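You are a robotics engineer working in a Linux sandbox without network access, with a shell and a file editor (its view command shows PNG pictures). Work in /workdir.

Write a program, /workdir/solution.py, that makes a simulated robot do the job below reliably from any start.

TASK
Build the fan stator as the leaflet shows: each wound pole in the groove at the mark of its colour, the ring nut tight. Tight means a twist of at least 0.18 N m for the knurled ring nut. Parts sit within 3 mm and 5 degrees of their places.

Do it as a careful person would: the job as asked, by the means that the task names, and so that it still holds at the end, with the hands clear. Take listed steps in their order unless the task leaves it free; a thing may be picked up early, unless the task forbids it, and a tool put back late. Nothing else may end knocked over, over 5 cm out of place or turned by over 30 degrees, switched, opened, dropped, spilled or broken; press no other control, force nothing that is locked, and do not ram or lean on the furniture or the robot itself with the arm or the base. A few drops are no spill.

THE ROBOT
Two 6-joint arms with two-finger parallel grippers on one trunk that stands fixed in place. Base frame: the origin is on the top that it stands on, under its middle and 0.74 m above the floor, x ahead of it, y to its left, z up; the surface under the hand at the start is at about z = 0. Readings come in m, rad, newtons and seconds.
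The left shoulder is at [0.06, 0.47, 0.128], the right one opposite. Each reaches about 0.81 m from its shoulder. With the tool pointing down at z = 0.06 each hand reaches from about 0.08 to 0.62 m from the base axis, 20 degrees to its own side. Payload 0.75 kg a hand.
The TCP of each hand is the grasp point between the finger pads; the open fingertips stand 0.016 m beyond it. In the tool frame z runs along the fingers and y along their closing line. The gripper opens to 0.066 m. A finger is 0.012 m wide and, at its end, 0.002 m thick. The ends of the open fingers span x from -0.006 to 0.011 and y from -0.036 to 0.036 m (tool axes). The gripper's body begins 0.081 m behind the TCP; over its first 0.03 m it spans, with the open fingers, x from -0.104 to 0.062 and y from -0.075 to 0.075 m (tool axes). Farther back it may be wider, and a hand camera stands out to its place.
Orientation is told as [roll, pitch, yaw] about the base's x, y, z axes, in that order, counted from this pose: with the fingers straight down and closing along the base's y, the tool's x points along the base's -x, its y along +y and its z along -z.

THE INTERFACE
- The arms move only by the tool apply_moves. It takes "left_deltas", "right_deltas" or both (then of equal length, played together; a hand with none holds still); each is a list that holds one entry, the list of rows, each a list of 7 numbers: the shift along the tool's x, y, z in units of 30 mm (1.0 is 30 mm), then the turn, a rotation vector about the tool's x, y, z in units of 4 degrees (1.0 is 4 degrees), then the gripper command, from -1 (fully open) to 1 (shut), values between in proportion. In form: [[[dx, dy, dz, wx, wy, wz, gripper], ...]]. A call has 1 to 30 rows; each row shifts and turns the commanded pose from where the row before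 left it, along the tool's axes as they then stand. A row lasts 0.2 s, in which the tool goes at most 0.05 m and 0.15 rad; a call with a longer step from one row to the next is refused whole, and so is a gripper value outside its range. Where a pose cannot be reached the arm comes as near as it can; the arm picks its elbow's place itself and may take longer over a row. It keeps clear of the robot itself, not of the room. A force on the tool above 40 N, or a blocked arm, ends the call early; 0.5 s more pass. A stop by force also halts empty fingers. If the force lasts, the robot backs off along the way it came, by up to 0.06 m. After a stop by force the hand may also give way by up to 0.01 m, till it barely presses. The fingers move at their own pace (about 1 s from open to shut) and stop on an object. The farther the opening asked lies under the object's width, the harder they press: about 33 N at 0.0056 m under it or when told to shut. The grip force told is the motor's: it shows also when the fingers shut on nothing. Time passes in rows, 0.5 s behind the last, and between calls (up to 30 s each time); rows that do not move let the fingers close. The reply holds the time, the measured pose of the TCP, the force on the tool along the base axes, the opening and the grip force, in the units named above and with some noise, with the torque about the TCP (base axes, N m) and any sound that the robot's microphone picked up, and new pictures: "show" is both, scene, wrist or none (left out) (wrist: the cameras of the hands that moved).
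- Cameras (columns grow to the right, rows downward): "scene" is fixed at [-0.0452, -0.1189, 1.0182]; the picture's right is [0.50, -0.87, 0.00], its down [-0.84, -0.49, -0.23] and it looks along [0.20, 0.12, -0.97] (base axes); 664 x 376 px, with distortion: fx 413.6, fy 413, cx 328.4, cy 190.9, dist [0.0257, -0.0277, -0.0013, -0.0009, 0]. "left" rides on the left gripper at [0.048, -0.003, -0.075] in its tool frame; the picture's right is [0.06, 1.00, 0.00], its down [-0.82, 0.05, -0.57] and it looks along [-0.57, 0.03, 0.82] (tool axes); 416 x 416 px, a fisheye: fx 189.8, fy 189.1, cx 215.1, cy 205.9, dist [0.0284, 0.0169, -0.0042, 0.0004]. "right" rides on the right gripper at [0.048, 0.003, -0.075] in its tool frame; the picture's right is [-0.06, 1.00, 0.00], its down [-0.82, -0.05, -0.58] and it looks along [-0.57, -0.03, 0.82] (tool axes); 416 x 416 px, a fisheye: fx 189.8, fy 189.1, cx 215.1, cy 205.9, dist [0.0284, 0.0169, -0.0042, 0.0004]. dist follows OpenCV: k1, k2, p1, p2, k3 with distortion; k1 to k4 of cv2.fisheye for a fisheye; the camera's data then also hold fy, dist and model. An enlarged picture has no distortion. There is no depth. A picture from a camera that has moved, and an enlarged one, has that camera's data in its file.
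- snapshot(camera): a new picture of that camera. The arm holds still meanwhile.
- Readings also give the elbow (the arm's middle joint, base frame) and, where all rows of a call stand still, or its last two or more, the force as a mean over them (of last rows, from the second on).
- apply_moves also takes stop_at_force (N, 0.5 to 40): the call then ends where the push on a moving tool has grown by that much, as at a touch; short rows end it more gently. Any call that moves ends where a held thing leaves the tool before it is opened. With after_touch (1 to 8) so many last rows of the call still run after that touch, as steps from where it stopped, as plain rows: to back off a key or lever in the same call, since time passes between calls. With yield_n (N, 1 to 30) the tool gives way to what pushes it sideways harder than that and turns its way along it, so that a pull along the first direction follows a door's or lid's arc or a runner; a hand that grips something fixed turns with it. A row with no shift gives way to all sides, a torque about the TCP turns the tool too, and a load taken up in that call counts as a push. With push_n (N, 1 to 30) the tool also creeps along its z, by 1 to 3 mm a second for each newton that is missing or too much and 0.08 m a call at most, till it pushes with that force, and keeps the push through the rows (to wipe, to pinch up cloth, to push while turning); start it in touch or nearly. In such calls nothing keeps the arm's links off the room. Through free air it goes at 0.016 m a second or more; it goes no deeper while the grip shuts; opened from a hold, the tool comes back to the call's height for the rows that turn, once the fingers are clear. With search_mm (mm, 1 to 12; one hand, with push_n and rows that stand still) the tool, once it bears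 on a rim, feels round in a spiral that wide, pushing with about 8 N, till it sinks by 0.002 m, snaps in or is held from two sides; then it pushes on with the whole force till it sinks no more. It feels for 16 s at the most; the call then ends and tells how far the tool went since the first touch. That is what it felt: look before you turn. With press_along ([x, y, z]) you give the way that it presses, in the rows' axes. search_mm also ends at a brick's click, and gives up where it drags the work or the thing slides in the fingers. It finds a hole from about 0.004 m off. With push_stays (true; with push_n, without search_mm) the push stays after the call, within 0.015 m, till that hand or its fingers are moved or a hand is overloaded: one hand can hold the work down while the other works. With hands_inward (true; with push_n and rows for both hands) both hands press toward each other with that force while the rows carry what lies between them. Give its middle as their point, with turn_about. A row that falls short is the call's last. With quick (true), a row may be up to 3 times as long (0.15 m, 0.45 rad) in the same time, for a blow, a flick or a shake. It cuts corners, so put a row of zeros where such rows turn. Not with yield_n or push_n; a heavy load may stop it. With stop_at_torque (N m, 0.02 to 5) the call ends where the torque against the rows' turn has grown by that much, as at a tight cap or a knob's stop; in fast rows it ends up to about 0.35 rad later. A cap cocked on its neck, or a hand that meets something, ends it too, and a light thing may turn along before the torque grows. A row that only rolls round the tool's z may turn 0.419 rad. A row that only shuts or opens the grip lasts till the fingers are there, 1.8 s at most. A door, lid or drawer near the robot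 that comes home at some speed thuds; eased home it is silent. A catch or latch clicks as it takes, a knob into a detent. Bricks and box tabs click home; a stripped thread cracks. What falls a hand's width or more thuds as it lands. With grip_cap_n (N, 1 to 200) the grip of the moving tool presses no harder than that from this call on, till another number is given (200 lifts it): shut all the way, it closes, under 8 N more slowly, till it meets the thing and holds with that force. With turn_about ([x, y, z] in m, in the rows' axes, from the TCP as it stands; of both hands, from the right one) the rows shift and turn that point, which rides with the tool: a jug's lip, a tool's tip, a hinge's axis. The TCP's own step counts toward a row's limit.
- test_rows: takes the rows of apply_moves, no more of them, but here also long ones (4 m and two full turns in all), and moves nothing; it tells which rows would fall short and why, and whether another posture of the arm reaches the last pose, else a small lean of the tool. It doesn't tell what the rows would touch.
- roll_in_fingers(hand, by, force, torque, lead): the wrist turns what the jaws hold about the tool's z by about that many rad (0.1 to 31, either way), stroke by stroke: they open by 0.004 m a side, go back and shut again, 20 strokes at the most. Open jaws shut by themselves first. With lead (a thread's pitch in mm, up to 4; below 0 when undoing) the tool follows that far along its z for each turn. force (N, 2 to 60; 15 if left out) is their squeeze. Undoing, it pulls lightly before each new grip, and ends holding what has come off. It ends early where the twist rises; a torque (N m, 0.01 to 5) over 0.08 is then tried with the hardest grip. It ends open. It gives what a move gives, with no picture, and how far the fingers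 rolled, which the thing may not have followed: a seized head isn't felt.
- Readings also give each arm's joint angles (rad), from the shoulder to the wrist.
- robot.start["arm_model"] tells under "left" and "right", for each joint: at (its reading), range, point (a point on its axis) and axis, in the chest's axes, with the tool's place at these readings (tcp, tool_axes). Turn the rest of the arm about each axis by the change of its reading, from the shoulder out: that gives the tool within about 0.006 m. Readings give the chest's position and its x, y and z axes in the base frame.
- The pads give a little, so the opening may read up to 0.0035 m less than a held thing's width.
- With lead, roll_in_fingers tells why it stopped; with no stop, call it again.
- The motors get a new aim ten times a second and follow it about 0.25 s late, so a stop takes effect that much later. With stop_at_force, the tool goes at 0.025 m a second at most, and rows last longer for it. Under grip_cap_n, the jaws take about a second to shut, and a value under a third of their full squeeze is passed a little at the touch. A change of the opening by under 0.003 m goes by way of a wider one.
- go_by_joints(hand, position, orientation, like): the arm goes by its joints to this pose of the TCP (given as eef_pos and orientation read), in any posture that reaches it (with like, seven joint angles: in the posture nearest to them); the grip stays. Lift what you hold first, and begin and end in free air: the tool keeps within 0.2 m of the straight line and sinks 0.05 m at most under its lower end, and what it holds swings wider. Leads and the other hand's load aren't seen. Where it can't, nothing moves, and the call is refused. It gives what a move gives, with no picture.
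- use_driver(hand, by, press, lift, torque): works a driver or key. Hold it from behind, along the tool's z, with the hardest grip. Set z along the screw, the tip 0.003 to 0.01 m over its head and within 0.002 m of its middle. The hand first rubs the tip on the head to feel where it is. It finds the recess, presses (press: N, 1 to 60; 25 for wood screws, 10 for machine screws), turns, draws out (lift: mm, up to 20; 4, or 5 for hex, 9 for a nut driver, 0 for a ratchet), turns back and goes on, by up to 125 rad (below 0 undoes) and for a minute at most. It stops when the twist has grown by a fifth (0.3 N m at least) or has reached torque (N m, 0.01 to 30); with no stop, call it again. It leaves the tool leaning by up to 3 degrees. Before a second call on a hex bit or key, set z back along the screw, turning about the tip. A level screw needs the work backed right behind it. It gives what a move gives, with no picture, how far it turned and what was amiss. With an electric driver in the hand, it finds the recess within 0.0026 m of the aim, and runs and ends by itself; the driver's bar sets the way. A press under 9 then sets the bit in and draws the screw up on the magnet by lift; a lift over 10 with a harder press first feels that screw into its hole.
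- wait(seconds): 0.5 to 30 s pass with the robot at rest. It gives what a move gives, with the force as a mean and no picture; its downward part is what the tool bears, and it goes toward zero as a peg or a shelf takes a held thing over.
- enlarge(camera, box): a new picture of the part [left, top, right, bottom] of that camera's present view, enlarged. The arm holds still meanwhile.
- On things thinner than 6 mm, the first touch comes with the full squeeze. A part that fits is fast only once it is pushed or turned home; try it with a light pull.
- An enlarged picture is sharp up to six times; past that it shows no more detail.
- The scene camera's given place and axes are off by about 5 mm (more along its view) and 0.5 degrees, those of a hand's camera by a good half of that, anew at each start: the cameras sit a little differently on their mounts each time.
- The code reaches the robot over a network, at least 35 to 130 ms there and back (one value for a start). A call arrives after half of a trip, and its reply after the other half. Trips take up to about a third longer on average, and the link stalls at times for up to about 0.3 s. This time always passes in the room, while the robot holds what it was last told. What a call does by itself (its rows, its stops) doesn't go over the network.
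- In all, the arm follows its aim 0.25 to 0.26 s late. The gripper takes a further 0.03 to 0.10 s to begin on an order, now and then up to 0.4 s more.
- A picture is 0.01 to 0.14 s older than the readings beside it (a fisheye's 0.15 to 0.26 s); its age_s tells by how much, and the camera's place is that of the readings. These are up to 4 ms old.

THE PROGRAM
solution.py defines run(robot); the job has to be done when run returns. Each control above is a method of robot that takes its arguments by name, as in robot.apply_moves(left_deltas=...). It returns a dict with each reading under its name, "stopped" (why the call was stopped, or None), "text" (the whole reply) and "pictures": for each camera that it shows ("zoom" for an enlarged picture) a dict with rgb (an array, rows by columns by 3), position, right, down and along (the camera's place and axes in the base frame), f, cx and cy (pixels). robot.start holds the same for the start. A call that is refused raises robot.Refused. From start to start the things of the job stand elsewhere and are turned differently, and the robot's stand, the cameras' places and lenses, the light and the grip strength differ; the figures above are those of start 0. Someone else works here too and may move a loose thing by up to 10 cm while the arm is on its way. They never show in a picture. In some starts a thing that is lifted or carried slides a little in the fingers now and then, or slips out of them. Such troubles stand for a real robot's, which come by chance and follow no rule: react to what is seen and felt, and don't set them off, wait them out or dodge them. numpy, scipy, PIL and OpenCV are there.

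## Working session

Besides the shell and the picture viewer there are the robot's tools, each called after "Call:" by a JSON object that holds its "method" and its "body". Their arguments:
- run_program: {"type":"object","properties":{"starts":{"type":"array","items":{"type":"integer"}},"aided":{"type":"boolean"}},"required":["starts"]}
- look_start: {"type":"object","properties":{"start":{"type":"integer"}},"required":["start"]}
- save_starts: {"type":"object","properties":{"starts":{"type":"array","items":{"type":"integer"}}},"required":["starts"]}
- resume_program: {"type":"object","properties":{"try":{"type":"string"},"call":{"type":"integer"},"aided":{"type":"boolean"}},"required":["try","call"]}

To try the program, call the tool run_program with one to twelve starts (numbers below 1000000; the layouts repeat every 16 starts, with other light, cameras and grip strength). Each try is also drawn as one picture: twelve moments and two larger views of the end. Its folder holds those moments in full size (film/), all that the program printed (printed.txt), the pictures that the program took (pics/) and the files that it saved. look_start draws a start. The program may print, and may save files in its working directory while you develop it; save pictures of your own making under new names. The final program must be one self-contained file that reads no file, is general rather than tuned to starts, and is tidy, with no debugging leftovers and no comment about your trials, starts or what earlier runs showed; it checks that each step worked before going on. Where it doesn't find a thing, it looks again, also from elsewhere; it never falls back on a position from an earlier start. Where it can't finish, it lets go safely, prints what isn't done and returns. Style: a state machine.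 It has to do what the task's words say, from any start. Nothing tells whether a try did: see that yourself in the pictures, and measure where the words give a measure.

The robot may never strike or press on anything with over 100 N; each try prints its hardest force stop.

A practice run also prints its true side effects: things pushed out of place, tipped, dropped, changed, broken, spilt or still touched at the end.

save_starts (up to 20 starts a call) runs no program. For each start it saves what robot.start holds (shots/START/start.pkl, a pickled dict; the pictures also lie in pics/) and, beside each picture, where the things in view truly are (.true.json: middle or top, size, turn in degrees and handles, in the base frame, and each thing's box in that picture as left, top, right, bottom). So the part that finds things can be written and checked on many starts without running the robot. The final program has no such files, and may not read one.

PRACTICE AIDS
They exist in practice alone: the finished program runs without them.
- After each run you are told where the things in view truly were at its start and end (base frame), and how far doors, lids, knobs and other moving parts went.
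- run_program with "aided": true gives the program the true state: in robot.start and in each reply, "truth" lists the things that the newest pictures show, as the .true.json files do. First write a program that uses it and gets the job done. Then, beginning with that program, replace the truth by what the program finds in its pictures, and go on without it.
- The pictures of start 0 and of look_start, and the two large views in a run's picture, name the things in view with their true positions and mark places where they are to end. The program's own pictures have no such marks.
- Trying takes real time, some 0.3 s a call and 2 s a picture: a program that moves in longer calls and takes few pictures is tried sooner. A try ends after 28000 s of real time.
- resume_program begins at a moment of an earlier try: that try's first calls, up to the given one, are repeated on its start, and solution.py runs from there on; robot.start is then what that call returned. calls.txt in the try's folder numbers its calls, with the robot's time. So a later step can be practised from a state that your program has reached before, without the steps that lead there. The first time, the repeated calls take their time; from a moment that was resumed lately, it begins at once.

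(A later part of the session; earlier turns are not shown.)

```bash
cd /workdir; cat runs/062_start46/log.txt | cut -c1-230 | grep "STROKE\|PLAN\|PRINT\|Trace\|Error\|END\|STATE \(rake\|survey\|lose\|put_aside\|recover\)" | head -100;  tail -32 runs/062_start44/log.txt | cut -c1-250
```

```text
[5 t4] PRINT The left arm has no room to unfold and stays where it is.
[24 t39] STATE survey real 34
[57 t78]   PLAN ('0.0', 'right', 'red pole', [65 -168 22], 'up', [0.0 -0.0 1.0], 'z', [0.0 0.0 -1.0], 'y', [0 1 0], [47 0 32], 'op 26', 'seat') cpu 0.2
[92 t125]   PLAN ('0.5', 'right', 'red pole', [160 106 30], 'up', [0.0 0.0 1.0], 'z', [-0.3 0.0 -1.0], 'y', [0 1 0], [46 0 34], 'op 26', 'seat') cpu 0.1
[124 t166]   PLAN ('1.3', 'right', 'red pole', [244 149 30], 'up', [0.0 0.0 1.0], 'z', [-0.5 0.0 -0.9], 'y', [0 1 0], [46 0 35], 'op 26', 'seat') cpu 0.0
[137 t190] PRINT An arm was held up: stopped in row 10 (right hand): the held thing left the tool; the commanded pose is now the measured one
[137 t190] STATE recover real 224
[137 t190] STATE put_aside real 224
[137 t190] STATE lose real 224
[137 t190] PRINT The red pole has slipped out of the fingers.
[141 t192]   PLAN None cpu 0.2
[141 t192]   PLAN ('3.5', 'right', 'connection ring', [246 -231 12], 'up', [0.0 -0.0 1.0], 'z', [0.7 -0.3 -0.7], 'y', [0 1 0], [2 -1 7], 'op 66', ('stand', [246 -212 35], [-0.9 0.3 -0.0])) cpu 1.2
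[163 t229]   PLAN None cpu 0.2
[163 t229]   PLAN ('0.5', 'right', 'connection ring', [247 -211 33], 'up', [-0.9 0.3 0.0], 'z', [1.0 -0.3 0.0], 'y', [0 0 1], [-20 5 5], 'op 24', 'seat') cpu 0.0
[172 t244] STATE rake real 282
[172 t244]   STROKE yellow pole slope 33 tip R 0.805 z 0.036 top R 0.774..0.791 z 0.046 [1.534 1.067 0.622 0.009 0.466 -1.582]
[176 t254]   STROKE yellow pole slope 33 tip R 0.807 z 0.035 top R 0.775..0.792 z 0.045 [1.521 1.075 0.612 0.032 0.469 1.533]
[188 t285] STATE rake real 324
[188 t285]   STROKE blue pole slope 18 tip R 0.846 z 0.046 top R 0.842..0.856 z 0.044 [1.181 1.214 0.516 0.040 0.147 -1.612]
[191 t294]   STROKE blue pole slope 16 tip R 0.846 z 0.048 top R 0.841..0.854 z 0.046 [1.180 1.206 0.548 0.060 0.096 -1.632]
[200 t320] STATE rake real 358
[200 t320]   STROKE blue pole slope 24 tip R 0.836 z 0.033 top R 0.811..0.831 z 0.035 [1.178 1.193 0.510 0.034 0.287 -1.607]
[203 t325]   STROKE blue pole slope 24 tip R 0.836 z 0.031 top R 0.810..0.830 z 0.033 [1.178 1.198 0.507 0.034 0.285 -1.608]
[211 t348] STATE rake real 383
[211 t348]   STROKE blue pole slope 36 tip R 0.787 z 0.024 top R 0.765..0.773 z 0.034 [1.176 1.003 0.755 0.020 0.449 -1.596]
[214 t351]   STROKE blue pole slope 37 tip R 0.787 z 0.023 top R 0.764..0.773 z 0.033 [1.176 0.999 0.767 0.022 0.442 -1.597]
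[220 t364] STATE rake real 402
[220 t364]   STROKE none red pole
[220 t364]   STROKE yellow pole slope 46 tip R 0.749 z 0.032 top R 0.720..0.737 z 0.045 [1.532 0.910 0.801 0.005 0.662 -1.578]
[223 t370]   STROKE yellow pole slope 46 tip R 0.749 z 0.032 top R 0.720..0.736 z 0.045 [1.532 0.914 0.789 0.005 0.680 -1.578]
[231 t382] STATE rake real 423
[231 t382]   STROKE none red pole
[231 t382] STATE put_aside real 425
[244 t403]   PLAN None cpu 0.2
[244 t403]   PLAN ('0.5', 'right', 'connection ring', [99 90 27], 'up', [-0.9 0.3 0.0], 'z', [1.0 -0.3 0.0], 'y', [0 0 1], [-20 5 5], 'op 24', 'seat') cpu 0.1
[247 t406]   PLAN None cpu 0.2
[247 t406]   PLAN ('0.5', 'right', 'connection ring', [100 89 26], 'up', [0.5 0.8 -0.0], 'z', [-0.7 -0.7 0.0], 'y', [0 0 1], [15 15 5], 'op 24', 'seat') cpu 0.1
[257 t425] STATE rake real 466
[257 t425]   STROKE none red pole
[257 t425] STATE put_aside real 470
[270 t445]   PLAN None cpu 0.2
[270 t445]   PLAN ('0.6', 'right', 'connection ring', [88 100 26], 'up', [0.7 0.7 0.0], 'z', [-0.9 -0.5 0.0], 'y', [0 0 1], [18 10 5], 'op 24', 'seat') cpu 0.1
[278 t462] STATE put_aside real 503
[278 t462] STATE lose real 503
[278 t462] PRINT The connection ring has slipped out of the fingers.
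[283 t466]   PLAN None cpu 0.2
[283 t466]   PLAN None cpu 0.4
[283 t466]   PLAN None cpu 0.2
[283 t466]   PLAN None cpu 0.2
[283 t466]   PLAN None cpu 0.2
[283 t466] STATE survey real 510
[283 t466]   PLAN None cpu 0.2
[283 t466]   PLAN None cpu 0.4
[283 t466]   PLAN None cpu 0.2
[283 t466]   PLAN None cpu 0.2
[283 t466]   PLAN None cpu 0.2
[283 t466] STATE survey real 515
[283 t466]   PLAN None cpu 0.2
[283 t466]   PLAN None cpu 0.4
[283 t466]   PLAN None cpu 0.2
[283 t466]   PLAN None cpu 0.2
[283 t466]   PLAN None cpu 0.2
[283 t466] STATE survey real 521
[284 t484] PRINT Not done, because a red pole could not be brought to the hub. Still to fit: red pole, yellow pole, yellow pole, yellow pole, blue pole, blue pole, blue pole, connection ring, ring nut - the nut is not tight.
[284 t484] END real 532
[475 t725] STATE tighten real 795
[476 t726]   play right {} [] tool [271.5 -11.4 55.9] op 0.0357 T -0.01 G 0.0
[477 t727]   play right {} [] tool [272.7 -9.8 59.1] op 0.0357 T 0.0 G 0.1
[478 t729]   play right {} [] tool [272.7 -9.5 57.7] op 0.0357 T -0.03 G 0.1
[478 t729]   close_in err [-0.4 -1.4 -1.3] [0.2 -0.3 0.0]
[479 t730]   play right {'grip_cap_n': 200} [] tool [271.1 -10.0 55.6] op 0.0264 T 0.01 G 33.2
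[480 t730]   play right {} [] tool [271.0 -10.1 55.6] op 0.0264 T 0.17 G 33.3
[481 t731]   play right {} [] tool [271.1 -10.0 55.6] op 0.0266 T 0.2 G 33.5
[482 t732]   play right {} [] tool [271.0 -10.1 55.6] op 0.0264 T 0.23 G 33.0
[483 t733]   play right {} [] tool [271.0 -10.1 55.6] op 0.0266 T 0.26 G 33.0
[484 t734]   play right {} [] tool [270.9 -10.1 55.6] op 0.0266 T 0.23 G 33.1
[485 t734]   play right {} [] tool [270.8 -10.1 55.5] op 0.0266 T 0.31 G 32.9
[486 t735]   play right {} [] tool [270.8 -10.3 55.5] op 0.0266 T 0.34 G 33.0
[488 t737]   play right {} [] tool [270.9 -10.2 55.6] op 0.0416 T -0.04 G 0.1
[489 t739]   play right {} [] tool [271.3 -10.4 78.5] op 0.0416 T -0.01 G 0.1
[490 t741]   play right {} [] tool [271.5 -10.0 119.2] op 0.0416 T 0.0 G 0.0
[490 t741] STATE inspect real 812
[492 t744]   track hub True 0.34 [270.1 -8.5 -0.4]
[493 t744]   track yellow pole True 0.42 [306.7 -22.0 41.3] up [0.01 -0.01 1.00] true-err [-0 2 0] tilt 0
[494 t744]   height connection ring 0.5 0.46 true-err [-0 2 0] tilt 0
[495 t744]   track yellow pole True 0.38 [264.5 30.7 40.9] up [0.01 0.00 1.00] true-err [1 3 -0] tilt 0
[496 t744]   track blue pole True 0.43 [307.8 4.7 40.9] up [0.00 0.00 1.00] true-err [1 2 -0] tilt 0
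[497 t744]   track blue pole True 0.41 [240.6 17.7 41.5] up [0.01 -0.00 1.00] true-err [2 3 0] tilt 0
[498 t744]   track red pole True 0.45 [231.2 -7.6 40.8] up [0.01 -0.00 1.00] true-err [0 3 -0] tilt 0
[499 t744]   track yellow pole True 0.37 [239.9 -33.3 42.0] up [0.01 0.00 1.00] true-err [1 3 1] tilt 0
[500 t744]   track red pole True 0.42 [290.2 -42.0 41.0] up [0.01 -0.00 1.00] true-err [0 2 -0] tilt 0
[501 t744]   track blue pole True 0.39 [263.7 -46.2 41.8] up [0.01 -0.00 1.00] true-err [-0 3 1] tilt 0
[502 t744]   height ring nut 4.4 0.52 true-err [1 2 4] tilt 0
[503 t744]   track red pole True 0.39 [290.7 26.4 40.9] up [0.00 0.00 1.00] true-err [2 2 -0] tilt 0
[503 t744]   SEATINGS [('yel', [1.1], [-0.0]), ('con', [0.5], [0.0]), ('yel', [0.4], [-0.7]), ('blu', [0.6], [-0.4]), ('blu', [1.1], [0.7]), ('red', [0.5], [0.6]), ('yel', [1.8], [0.3]), ('red', [0.8], [-0.3]), ('blu', [1.6], [-0.4]), ('rin', [4.4], 
[504 t753] PRINT Not done: a ring nut does not show square on its seat.
[504 t753] END real 832
```

```bash
cd /workdir; ls; wc -l src/*; cat solution.py | head -30
```

```text
dev
keep
pics
runs
shots
solution.py
src
start0
    86 src/a_geometry.py
   187 src/b_shapes.py
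   236 src/c_camera.py
   176 src/d_finders.py
   275 src/e_arm.py
    32 src/f_calibration.py
   236 src/g_bench.py
   244 src/h_lookout.py
   298 src/i_planner.py
   622 src/m_job.py
  2392 total
import sys; sys.path.insert(0, '/workdir/dev')
import drive
drive.DATA = True
def run(robot): drive.run(robot)
```

```bash
cd /workdir; cat src/m_job.py
```

```text
# ---------------------------------------------------------------- the job

# Places that the survey looks at, from the middle of the bench and mirrored for the right side.
SURVEY_PLACES = [(0.10, 0.25), (-0.13, 0.20), (0.0, 0.40), (-0.1, 0.0), (0.22, 0.35), (-0.25, 0.3), (0.05, 0.1)]
# The last joint's angle at the start of a stroke on the nut, and the stroke's length (rad).
STROKE_START, STROKE = -2.7, 5.4
# Twists in N m. The nut gets an ample one, or else all that the pads can give before they slip.
TIGHT_TWIST, AMPLE_TWIST, WRIST_FRICTION = 0.18, 0.29, 0.05
# A nut that sinks below this height over its seat without being turned is upside down: the thread takes it one way only.
LOWEST_BEARING = 8 * MM
MOST_TRIES = 32


class Job:
    """A state machine: each state is a method that returns the next state, or None at the end."""

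    def __init__(self, robot):
        self.robot, self.scene = robot, Eye(robot, "scene")
        self.arms = [Arm(robot, side) for side in ("left", "right")]
        self.bench = Bench(self.arms, shift(0.25 * X))
        self.lookout, self.planner = Lookout(self.bench), None
        self.chance = np.random.default_rng(0)
        self.busy = list(self.arms)
        self.move, self.resume = None, self.find_hub
        self.tries = self.fittings = self.searches = self.inspections = 0
        self.nut_heights, self.nut_twists = [], []
        self.hub_lost = False

    def step(self, state):
        try:
            return state()
        except (Halted, self.robot.Refused) as trouble:
            print("An arm was held up:", trouble)
            self.tries += 1
            return self.recover if self.tries < MOST_TRIES else self.give_up("the arms are held up again and again")

    # ------------------------------------------------------------ moves

    def reach(self, arm, frames, costs=0.0):
        """Takes the arm to the nearest of these tool frames that it can get to; returns whether there was one."""
        joints = arm.solve(np.array(frames))
        costs = np.where(arm.allows(joints), costs + np.abs(joints - arm.joints) @ (1, 1, 1, 0.4, 0.4, 0.25), np.inf)
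        order = np.argsort(costs)[:min(80, np.isfinite(costs).sum())]
        if len(order):
            order = order[self.bench.clearance(arm, joints[order], WIDEST, arm.load, floor=0.05) > 0.01]
        return any(self.travel(arm, joints[index]) for index in order[:3])

    def travel(self, arm, joints):
        way = arm.allows(joints, -0.06) and self.bench.route(arm, joints)
        if way:
            arm.follow(way)
        return bool(way)

    def park(self, arm):
        places = [tool_down(yaw * DEG, (0.34, arm.outward * y, 0.19)) for y in (0.42, 0.36) for yaw in range(-180, 180, 45)]
        parked = self.reach(arm, places, np.repeat([0, 1], 8))
        if parked and arm in self.busy:
            self.busy.remove(arm)
        return parked

    def take_turn(self, arm):
        """Clears the middle of the bench for this arm."""
        for other in self.busy[:]:
            if other is not arm and other in self.arms:
                self.park(other)
        if arm and arm not in self.busy:
            self.busy.append(arm)

    def overlook(self, arm, point, distance, whim=0.0):
        """Aims the hand's camera at the point from above; the whim makes it pick another side each time."""
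        leans = np.array([(0, 20), (0, 5), (0, 35), (0, -10), (20, 20), (-20, 20)])
        frames = arm.sightlines(point, distance, leans)
        self.take_turn(arm)
        arm.opening_asked = WIDEST
        slant = np.tile(norm(leans - leans[0]) / 30, len(frames) // len(leans))
        return self.reach(arm, frames, slant + whim * self.chance.random(len(frames)))

    def nearest_arm(self, point):
        return min(self.arms, key=lambda arm: norm(arm.shoulder - point))

    def withdraw(self, arm, opening):
        """Opens the fingers, draws them back from the part and raises the hand."""
        arm.let_go(opening)
        for frame in arm.stages(arm.tool)[1:3]:
            arm.glide(frame, 0.008, free=False)

    def sight_load(self, doubt=0.2 * MM, guided=None):
        """Measures how the part sits in the hand; returns whether it is there and held as it was taken."""
        arm = self.move.arm
        return self.move.grasp.width - arm.opening < 6 * MM and self.lookout.track_load(arm, doubt, guided)

    # ------------------------------------------------------------ getting to know the place

    def find_hub(self):
        right = self.arms[1]
        for arm in self.arms:
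            arm.synchronise()
        found = self.lookout.search_hub(self.scene)
        for attempt in range(4):
            if not found:
                self.bench.middle[1] = -0.1
                self.overlook(right, self.bench.hub[:3, 3] - 0.05 * Y * attempt, 0.33, attempt)
                found = self.lookout.search_hub(right) or self.lookout.search_hub(self.scene)
        if not found:
            return self.give_up("the hub stand was not found")
        self.bench.centre_on_hub()
        self.resume = self.clear_arms
        return self.clear_arms

    def clear_arms(self):
        for arm in self.arms[::-1] + self.arms[1:]:
            if arm in self.busy:
                self.park(arm)
        for arm in self.busy:
            print(f"The {arm.name} arm has no room to unfold and stays where it is.")
        self.arms = [arm for arm in self.arms if arm not in self.busy]
        self.resume = self.calibrate
        return self.calibrate if self.arms else self.give_up("no arm can move")

    def calibrate(self):
        calibration = Calibration(self.bench.arms, self.bench.hub)
        for arm in self.arms:
            self.take_turn(arm)
            leans = np.array(list(itertools.product((-20, 0, 20), (-5, 15, 35))))
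            visited, count, tips_found = [], 0, False
            while count < 6 and len(visited) < 12:
                frames = arm.sightlines(apply(self.bench.hub, DISC_TOP * Z), 0.24 if count else 0.27, leans)
                apart = [norm((arm.solve(frames) - joints) * (2, 2, 2, 1, 1, 0.5)) for joints in visited]
                if not self.reach(arm, frames, -6 * np.min(apart, 0) if visited else 0):
                    break
                visited.append(arm.joints)
                seen = self.lookout.sight_hub(arm)
                if seen is not None:
                    calibration.add(arm, seen)
                    self.bench.hub = calibration.hub
                    count += 1
                if count >= 4:
                    self.bench.paint(arm.snapshot())
                    tips_found = arm.find_fingertips() if count == 6 or not tips_found else True
            if count < 3:
                return self.give_up(f"the {arm.name} camera could not be calibrated")
        self.bench.centre_on_hub()
        self.bench.outline_leaflet()
        self.planner, self.resume = Planner(self.bench, self.arms), self.survey
        return self.survey

    def survey(self):
        for number, (x, y) in enumerate(SURVEY_PLACES):
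            for side in (-1, 1) if number % 2 == 0 else (1, -1):
                point = self.bench.middle + (x, side * y, 0)
                arm = self.nearest_arm(point)
                wanted = self.lookout.missing() or (number < 2 and not self.searches)
                if wanted and self.overlook(arm, point, 0.3, self.searches):
                    self.lookout.look(arm)
        self.bench.outline_leaflet()
        self.bench.outline_flats()
        self.searches += 1
        self.resume = self.choose
        return self.choose

    def refind_hub(self):
        """Looks from several sides for a hub stand that is no longer where it was."""
        self.tries += 1
        for whim in range(4):
            if whim == 1:
                self.take_turn(None)
                self.lookout.search_hub(self.scene)
            arm = self.nearest_arm(self.bench.hub[:3, 3])
            if self.overlook(arm, self.bench.hub[:3, 3], 0.28, whim) and self.lookout.spot_hub(arm):
                self.hub_lost = False
                self.lookout.look(arm)
                return self.choose
        return self.give_up("the hub stand is no longer to be found")

    # ------------------------------------------------------------ fetching a part

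    def choose(self):
        if self.hub_lost:
            return self.refind_hub
        parts = self.bench.parts
        seated = collections.Counter(part.kind for part in parts if part.seat is not None)
        kind = next((kind for kind in LEAFLET_STEPS if seated[kind] < LEAFLET_STEPS.count(kind)), None)
        if kind is None:
            return self.inspect if self.nut_done else self.visit_nut
        if kind == COPPER and not self.inspections:
            return self.inspect
        self.tries += 1
        loose = [part for part in parts if part.kind == kind and part.seat is None]
        if self.tries > MOST_TRIES:
            return self.give_up(f"a {NAMES[kind]} could not be " + ("brought to the hub" if loose else "found"))
        if not loose:
            self.tries += 6
            return self.survey
        if kind == BRASS and (np.array(self.misfit(loose[0], shift(NUT_SEAT * Z))) < (4 * MM, 20 * MM, 6 * DEG)).all():
            loose[0].seat = inverse(self.bench.hub) @ loose[0].frame
            return self.visit_nut
        self.fittings, self.nut_heights = 0, []
        self.move = self.planner.next_move(loose) or self.planner.raking_move(loose)
        if self.move:
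            return self.approach
        self.tries += 6
        for part in loose:
            arm = self.nearest_arm(part.middle)
            if self.overlook(arm, part.middle, 0.2, 1.5):
                self.lookout.check_on(arm, part)
        loose = [part for part in loose if part in parts]
        self.move = loose and (self.planner.next_move(loose) or self.planner.clearing_move(loose))
        return self.approach if self.move else self.survey

    def approach(self):
        _, arm, part, grasp, _, _ = self.move
        self.take_turn(arm)
        arm.opening_asked = grasp.opening
        planned = part.frame @ grasp.frame
        if not self.travel(arm, arm.solve(arm.stages(planned)[2])):
            self.planner.failed.append((arm, planned))
            return self.choose
        self.lookout.check_on(arm, part)
        if part not in self.bench.parts:
            return self.choose
        if part.shape is not POLE:
            part.frame = spun_like(part.frame, planned @ inverse(grasp.frame))
        moved = difference(part.frame @ grasp.frame, planned)
        unchanged = norm(moved[:3]) < 18 * MM and norm(moved[3:]) < 12 * DEG
        return self.grasp if unchanged and self.planner.allows(arm, part, part.frame, grasp) else self.choose

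    def grasp(self):
        _, arm, part, grasp, _, _ = self.move
        arm.glide(arm.stages(part.frame @ grasp.frame)[1])
        planned = part.frame @ grasp.frame
        if not self.lookout.track(arm, part) or norm(difference(part.frame @ grasp.frame, planned)[:3]) > 9 * MM:
            arm.glide(arm.stages(planned)[2])
            return self.choose
        arm.close_in(part.frame @ grasp.frame)
        arm.grip(0, grip_cap_n=200)
        if not -4.5 * MM < arm.opening - grasp.width < 3 * MM:
            self.planner.failed.append((arm, planned))
            self.withdraw(arm, grasp.opening)
            return self.choose
        arm.take(part, centred(inverse(arm.tool) @ part.frame, grasp))
        arm.glide(arm.stages(arm.tool)[3], 0.008)
        if not self.sight_load(1.5 * MM):
            self.planner.failed.append((arm, planned))
            return self.put_aside
        return self.carry if self.move.seat is not None else self.set_down if self.move.stand is not None else self.rake

    def rake(self):
        """Draws in, with the held ring, a part that no hand reaches; puts the ring down when none is left."""
        arm = self.move.arm
        for part in self.planner.out_of_reach():
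            stroke = self.planner.stroke(arm, part)
            if self.tries < MOST_TRIES - 2 and stroke is not None and self.travel(arm, stroke[0]):
                self.tries += 1
                stroke = self.planner.stroke(arm, part) if self.lookout.revisit(arm, part) and self.lookout.track(arm, part) else None
                if stroke is not None:
                    arm.sweep(stroke[1:])
                self.lookout.check_on(arm, part)
                return self.rake if self.sight_load() else self.put_aside
        return self.put_aside

    def lose(self):
        """Looks for a part that has slipped out of the fingers."""
        _, arm, part, grasp, _, _ = self.move
        print(f"The {part.name} has slipped out of the fingers.")
        self.bench.parts.remove(part)
        arm.let_go(grasp.opening)
        arm.rise_to(0.11)
        arm.grip(WIDEST)
        if self.move.seat is not None and self.misfit(part, self.move.seat)[0] < 15 * MM:
            self.bench.parts.append(part)
            return self.check_seat
        self.lookout.look(arm)
        for point in (part.middle, self.bench.middle):
            if self.lookout.missing() and self.overlook(arm, point * (1, 1, 0), 0.26):
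                self.lookout.look(arm)
        return self.choose

    def put_aside(self):
        """Lifts a part that can't go where it was meant to, and finds a stand for it."""
        arm, part = self.move.arm, self.move.part
        if arm.opening < 1 * MM:
            return self.lose
        self.tries += 1
        arm.rise_to(arm.tool[2, 3] + SHAFT_TOP + 5 * MM - apply(part.frame, part.shape.corners)[:, 2].min())
        self.sight_load()
        stand = self.planner.any_stand(arm, part, self.move.grasp._replace(frame=inverse(part.hold)))
        if stand is None or self.tries > MOST_TRIES:
            return self.give_up(f"the {part.name} could not be put down")
        self.move = self.move._replace(stand=stand, seat=None)
        return self.set_down

    def set_down(self):
        _, arm, part, grasp, stand, _ = self.move
        if not self.travel(arm, arm.solve(arm.stages(stand @ inverse(part.hold))[3])):
            self.planner.failed.append((arm, stand @ inverse(part.hold)))
            return self.put_aside
        if not self.sight_load() and arm.opening < 1 * MM:
            return self.lose
        self.lookout.look(arm, 0.25)
        if self.bench.gap(apply(stand, part.shape.corners), part).min() < 4 * MM:
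            return self.put_aside
        arm.glide(shift(8 * MM * Z) @ stand @ inverse(part.hold))
        arm.press(3)
        self.withdraw(arm, min(grasp.opening, grasp.width + 12 * MM))
        self.lookout.check_on(arm, part)
        return self.choose

    # ------------------------------------------------------------ fitting a part to the hub

    def aim(self, height):
        """The tool's frame that puts the held part this far above its seat."""
        part = self.move.part
        play = 0.5 * MM * X * (part.shape is POLE)
        return self.bench.hub @ self.move.seat @ shift(play + height * Z) @ inverse(part.hold)

    def misfit(self, part, seat):
        """How far a part's inner end lies beside its seat, how far above it, and by what angle it is off."""
        frame = inverse(self.bench.hub @ seat) @ part.frame
        if part.shape is not POLE:
            return norm(frame[:2, 3]), frame[2, 3], np.arccos(min(frame[2, 2], 1))
        off = apply(frame, DOVETAIL) - DOVETAIL
        return norm(off[:2] - (0.4 * MM, 0)), off[2], norm(turn_vector(frame[:3, :3]))

    def measure(self):
        """Measures hub and held part from one place; returns whether both are as the move needs them."""
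        _, arm, part, _, _, seat = self.move
        self.hub_lost = not self.lookout.spot_hub(arm)
        height = self.misfit(part, seat)[1]
        guided = self.bench.hub @ seat @ shift(height * Z) if height < FIRST_TOUCH[part.shape] - 5 * MM else None
        return not self.hub_lost and self.sight_load(guided=guided)

    def carry(self):
        arm, part = self.move.arm, self.move.part
        height = LET_GO[part.shape] + LIFT
        if part.shape is NUT:
            ahead = arm.solve(self.aim(height))[5] * arm.signs[5] - STROKE_START
            self.move = self.move._replace(seat=self.move.seat @ pose(turn(Z * np.nan_to_num(ahead))))
        return self.align if self.travel(arm, arm.solve(self.aim(height))) and self.measure() else self.put_aside

    def align(self):
        """Brings the part over its seat, till the pictures show it there."""
        arm, part = self.move.arm, self.move.part
        self.fittings += 1
        height = LINE_UP[part.shape]
        if self.fittings > 4 or not arm.allows(arm.solve(np.array([self.aim(height), self.aim(0)])), -0.06).all():
            return self.put_aside
        if norm((self.aim(height) - arm.tool)[:2, 3]) > 6 * MM:
            arm.rise_to(self.aim(LET_GO[part.shape] + LIFT)[2, 3])
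            arm.glide(self.aim(LET_GO[part.shape] + LIFT))
        arm.glide(self.aim(height), 0.008)
        for _ in range(4):
            if not self.measure():
                return self.put_aside
            beside, _, angle = self.misfit(part, self.move.seat)
            if beside < 1.2 * MM and angle < 2 * DEG:
                break
            arm.land(self.aim(height), 0.8 * MM)
        return self.lower

    def lower(self):
        """Lets the part down till it bears, feels for the opening if need be, and measures how deep it went."""
        arm, part = self.move.arm, self.move.part
        touch, deep = FIRST_TOUCH[part.shape], LET_GO[part.shape] + 2.5 * MM
        arm.glide(self.aim(touch + 2.5 * MM), 0.004)
        arm.press(3.5, rows=6 if part.shape is RING else 14)
        for pushes_left in range(3, -1, -1):
            if not self.measure():
                return self.put_aside
            beside, height, angle = self.misfit(part, self.move.seat)
            if part.shape is NUT and height < LOWEST_BEARING:
                return self.lift_off
            if height < deep and beside < 1.8 * MM and angle < (3 if part.shape is NUT else 7) * DEG:
                return self.start_nut if part.shape is NUT else self.release
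            if part.shape is NUT or beside > 3.5 * MM or angle > 7 * DEG or not pushes_left:
                break
            if height > touch - 3.5 * MM:
                if pushes_left < 3:
                    break
                arm.press(4, rows=3, search_mm=3)
            elif part.shape is RING:
                arm.glide(shift((LET_GO[RING] - height) * Z) @ arm.tool, 0.004, free=False)
            else:
                arm.press(8 - pushes_left, rows=12)
        arm.rise_to(arm.tool[2, 3] + LINE_UP[part.shape] - height)
        return self.align

    def release(self):
        self.withdraw(self.move.arm, min(self.move.grasp.width + 10 * MM, WIDEST))
        return self.check_seat

    def check_seat(self):
        """Looks, from several sides if need be, whether the part that was let go is on its seat."""
        _, arm, part, _, _, seat = self.move
        height = self.seat_height(arm, part, seat)
        if height is not None and (height < 3.5 * MM or part.shape is NUT):
            part.seat = seat @ shift(height * Z * (part.shape is NUT))
            part.frame = self.bench.hub @ part.seat
            self.tries *= part.shape is NUT
        else:
            part.seat = None
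            self.lookout.check_on(arm, part)
        return self.choose

    def seat_height(self, arm, part, seat):
        for whim in range(3):
            if whim and not self.overlook(arm, apply(self.bench.hub @ seat, part.shape.centre), 0.16, whim):
                continue
            if self.lookout.spot_hub(arm):
                height = self.lookout.height_over(arm, part, seat)
                if height is not None:
                    return height
        return None

    # ------------------------------------------------------------ screwing the nut down

    @property
    def nut(self):
        return next(part for part in self.bench.parts if part.kind == BRASS)

    @property
    def nut_done(self):
        """Whether the nut has an ample twist, a good one after two goes, or has had all its goes."""
        goes, twist = len(self.nut_twists), max(self.nut_twists, default=0)
        return twist > AMPLE_TWIST or goes > 1 and twist > TIGHT_TWIST + 0.03 or goes > 4

    def lift_off(self):
        """Takes back, with a light pull, a nut that the thread has not caught."""
        arm, nut = self.move.arm, self.nut
        print("The thread has not caught the ring nut.")
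        side = turned_over(NUT) if self.misfit(nut, self.move.seat)[1] < LOWEST_BEARING else np.eye(4)
        arm.grip(0, grip_cap_n=6)
        arm.take(nut, inverse(arm.tool) @ nut.frame @ side)
        arm.rise_to(arm.tool[2, 3] + 15 * MM)
        arm.grip(0, grip_cap_n=200)
        return self.put_aside

    def start_nut(self):
        """Turns the nut onto the thread before it is let go for the first time."""
        arm, nut = self.move.arm, self.move.part
        arm.grip(0, grip_cap_n=12)
        arm.roll(STROKE_START + STROKE - arm.rolled, 0.3, push_n=3)
        arm.let_go(42 * MM)
        nut.seat = inverse(self.bench.hub) @ nut.frame
        return self.screw

    def visit_nut(self):
        """Comes back to a nut that is on the shaft but not yet tight."""
        arm = self.nearest_arm(self.nut.middle)
        self.move = Move(0, arm, self.nut, self.planner.grasps[NUT][0], None, shift(NUT_SEAT * Z))
        self.tries += 1
        if self.tries > MOST_TRIES:
            return self.give_up("the ring nut could not be screwed down")
        self.take_turn(arm)
        arm.opening_asked = 42 * MM
        if not self.travel(arm, arm.solve(shift(HOVER * Z) @ self.over_nut())):
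            raise Halted("there is no way to the nut")
        if self.nut_height() is None:
            return self.check_seat
        arm.glide(self.over_nut(), 0.008, free=False)
        return self.screw

    def nut_height(self):
        arm = self.move.arm
        return self.lookout.height_over(arm, self.nut, self.move.seat) if self.lookout.spot_hub(arm) else None

    def over_nut(self, roll=STROKE_START):
        """The tool's frame at this roll of the last joint, about on the nut's axis; the fingertips clear the ring."""
        arm, foot = self.move.arm, self.nut.frame[:3, 3]
        height = max(foot[2] + 2.5 * MM, apply(self.bench.hub, NUT_SEAT * Z)[2] + 3.5 * MM) - foot[2]
        upright = pose(self.bench.hub[:3, :3], foot) @ tool_down(0, height * Z)
        offset = shift(arm.tips * (0.65, 1, 0))
        ahead = arm.solve(upright @ offset)[5] * arm.signs[5] - roll
        return upright @ pose(turn(-Z * ahead)) @ offset

    def off_nut(self):
        """How far the fingers have got beside the nut."""
        arm = self.move.arm
        return norm((self.over_nut(arm.rolled) - arm.tool)[:2, 3])

    def screw(self):
        """One stroke: back with open fingers, a look at the nut, and forward under a moderate grip."""
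        arm, heights = self.move.arm, self.nut_heights
        arm.let_go(42 * MM)
        if self.off_nut() > 4 * MM:
            arm.glide(self.over_nut(arm.rolled), 0.005, free=False)
        arm.roll(STROKE_START - arm.rolled, 0.41, rest=2)
        height = self.nut_height()
        if height is None:
            return self.release
        if len(heights) > 30:
            return self.give_up("the ring nut does not go down")
        heights.append(height)
        self.nut.seat = inverse(self.bench.hub) @ self.nut.frame
        arm.close_in(self.over_nut())
        if len(heights) > 5 and (max(heights[-6:]) < 2.5 * MM or min(heights[-6:]) > 9.5 * MM):
            return self.lift_off
        arm.grip(0, grip_cap_n=18)
        if abs(arm.opening - 27 * MM) > 3 * MM:
            return self.release
        if abs(apply(inverse(arm.tool), self.nut.middle)[0]) > 5.5 * MM:
            return self.screw
        if height > 10 * MM:
            arm.roll(STROKE, 0.3, push_n=3)
            return self.screw
        if height > 3 * MM:
            return self.tighten if arm.roll(STROKE, 0.19, stop_at_torque=0.12) else self.screw
        return self.tighten if arm.roll(STROKE - 1, 0.1, stop_at_torque=0.12) else self.screw

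    def tighten(self):
        """Grips afresh and hard, and turns in small steps till the wrist feels the twist or the pads slip."""
        arm, twist = self.move.arm, 0.0
        if arm.rolled > STROKE_START + STROKE - 0.9:
            return self.screw
        arm.let_go(36 * MM)
        arm.close_in(self.over_nut(arm.rolled))
        arm.grip(0, grip_cap_n=200)
        width = arm.opening
        for _ in range(18):
            arm.roll(0.03, 0.05)
            if arm.opening < width - 0.6 * MM:
                break
            twist = max(twist, arm.torque[2] - WRIST_FRICTION)
            if twist > AMPLE_TWIST:
                break
        else:
            arm.roll(0.4, 0.05, stop_at_torque=AMPLE_TWIST)
        arm.synchronise()
        if twist > 0.12:
            self.nut_twists.append(twist)
            self.nut_heights = []
        if not self.nut_done:
            return self.screw
        self.withdraw(arm, 42 * MM)
        self.nut.seat = shift(NUT_SEAT * Z)
        return self.inspect

    # ------------------------------------------------------------ ends

    def inspect(self):
        """Looks over all that is on the hub, before the ring goes on and at the end."""
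        arm, fitted = self.move.arm, [part for part in self.bench.parts if part.seat is not None]
        self.inspections += 1
        misfits = {}
        for whim in range(3):
            unseen = [part for part in fitted if part not in misfits]
            if unseen and self.overlook(arm, apply(self.bench.hub, HUB_TOP * Z), 0.17, whim) and self.lookout.spot_hub(arm):
                misfits.update(self.lookout.seatings(arm, unseen))
        twists = {part: twist for part, (height, twist) in misfits.items() if part.shape is POLE and height < 4 * MM}
        for part, twist in twists.items():
            if abs(twist) > 2.5 * DEG and self.inspections < 9:
                move = self.planner.direct(part, part.frame, [[part.seat]])[0]
                if move:
                    untwist = nudged(np.eye(4), np.r_[0, 0, 0, -twist * Z], DOVETAIL)
                    self.move = move._replace(grasp=move.grasp._replace(frame=untwist @ move.grasp.frame))
                    return self.straighten
        if not self.nut_done:
            for part in fitted:
                if part not in twists and len(twists) > 5:
                    part.seat = None
            return self.choose
        faults = [part for part in fitted if part not in misfits or misfits[part][0] > 4 * MM or abs(misfits[part][1]) > 5 * DEG]
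        self.park(arm)
        for part in faults:
            print(f"Not done: a {part.name} does not show square on its seat.")
        if max(self.nut_twists) < TIGHT_TWIST:
            print(f"Not done: the fingers slip on the ring nut at {max(self.nut_twists):.2f} N m.")
        elif not faults:
            print(f"The stator is built, and the ring nut is tight with {max(self.nut_twists):.2f} N m.")
        return None

    def straighten(self):
        """Squares a pole that is twisted in its groove, by closing the fingers on it where it should be."""
        _, arm, part, grasp, _, _ = self.move
        self.take_turn(arm)
        arm.opening_asked = grasp.opening
        if self.travel(arm, arm.solve(arm.stages(part.frame @ grasp.frame)[2])) and self.lookout.track(arm, part):
            arm.glide(arm.stages(part.frame @ grasp.frame)[1])
            if self.lookout.track(arm, part):
                arm.close_in(part.frame @ grasp.frame)
                arm.grip(0, grip_cap_n=20)
            self.withdraw(arm, grasp.opening)
        return self.inspect

    def recover(self):
        """Notes what was being tried, and gets the hands back into free air after a stop."""
        if self.move:
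            _, arm, part, grasp, stand, _ = self.move
            self.planner.failed.append((arm, (stand if arm.load and stand is not None else part.frame) @ grasp.frame))
        for arm in self.busy:
            if arm.load:
                return self.put_aside
            if arm in self.arms and arm.tool[2, 3] < 0.1:
                if arm.opening_asked < arm.opening:
                    arm.let_go(min(arm.opening + 10 * MM, WIDEST))
                arm.rise_to(0.1)
        return self.resume

    def give_up(self, reason):
        """Lets go of what is held, clears the hands away and tells what is left to do."""
        for arm in self.arms:
            with contextlib.suppress(Halted, self.robot.Refused):
                if arm.load:
                    points = apply(arm.load.hold, arm.load.shape.corners)
                    for _ in range(4):
                        room = self.bench.clearance(arm, arm.joints[None], arm.opening, arm.load, points)[0]
                        arm.glide(shift(-max(room, 0) * Z) @ arm.tool, 0.008, free=False)
                    arm.press(3, rows=14)
                if arm.tool[2, 3] < 0.1 or arm.load:
                    arm.let_go(min(arm.opening + 12 * MM, WIDEST))
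                    arm.rise_to(arm.tool[2, 3] + 0.06)
                self.park(arm)
        left = collections.Counter(NAMES[kind] for kind in LEAFLET_STEPS)
        left.subtract(part.name for part in self.bench.parts if part.seat is not None)
        print(f"Not done, because {reason}. Still to fit:", ", ".join(left.elements()) or "nothing", "- the nut is not tight.")
        return None


def run(robot):
    job = Job(robot)
    state = job.find_hub
    while state:
        state = job.step(state)
```

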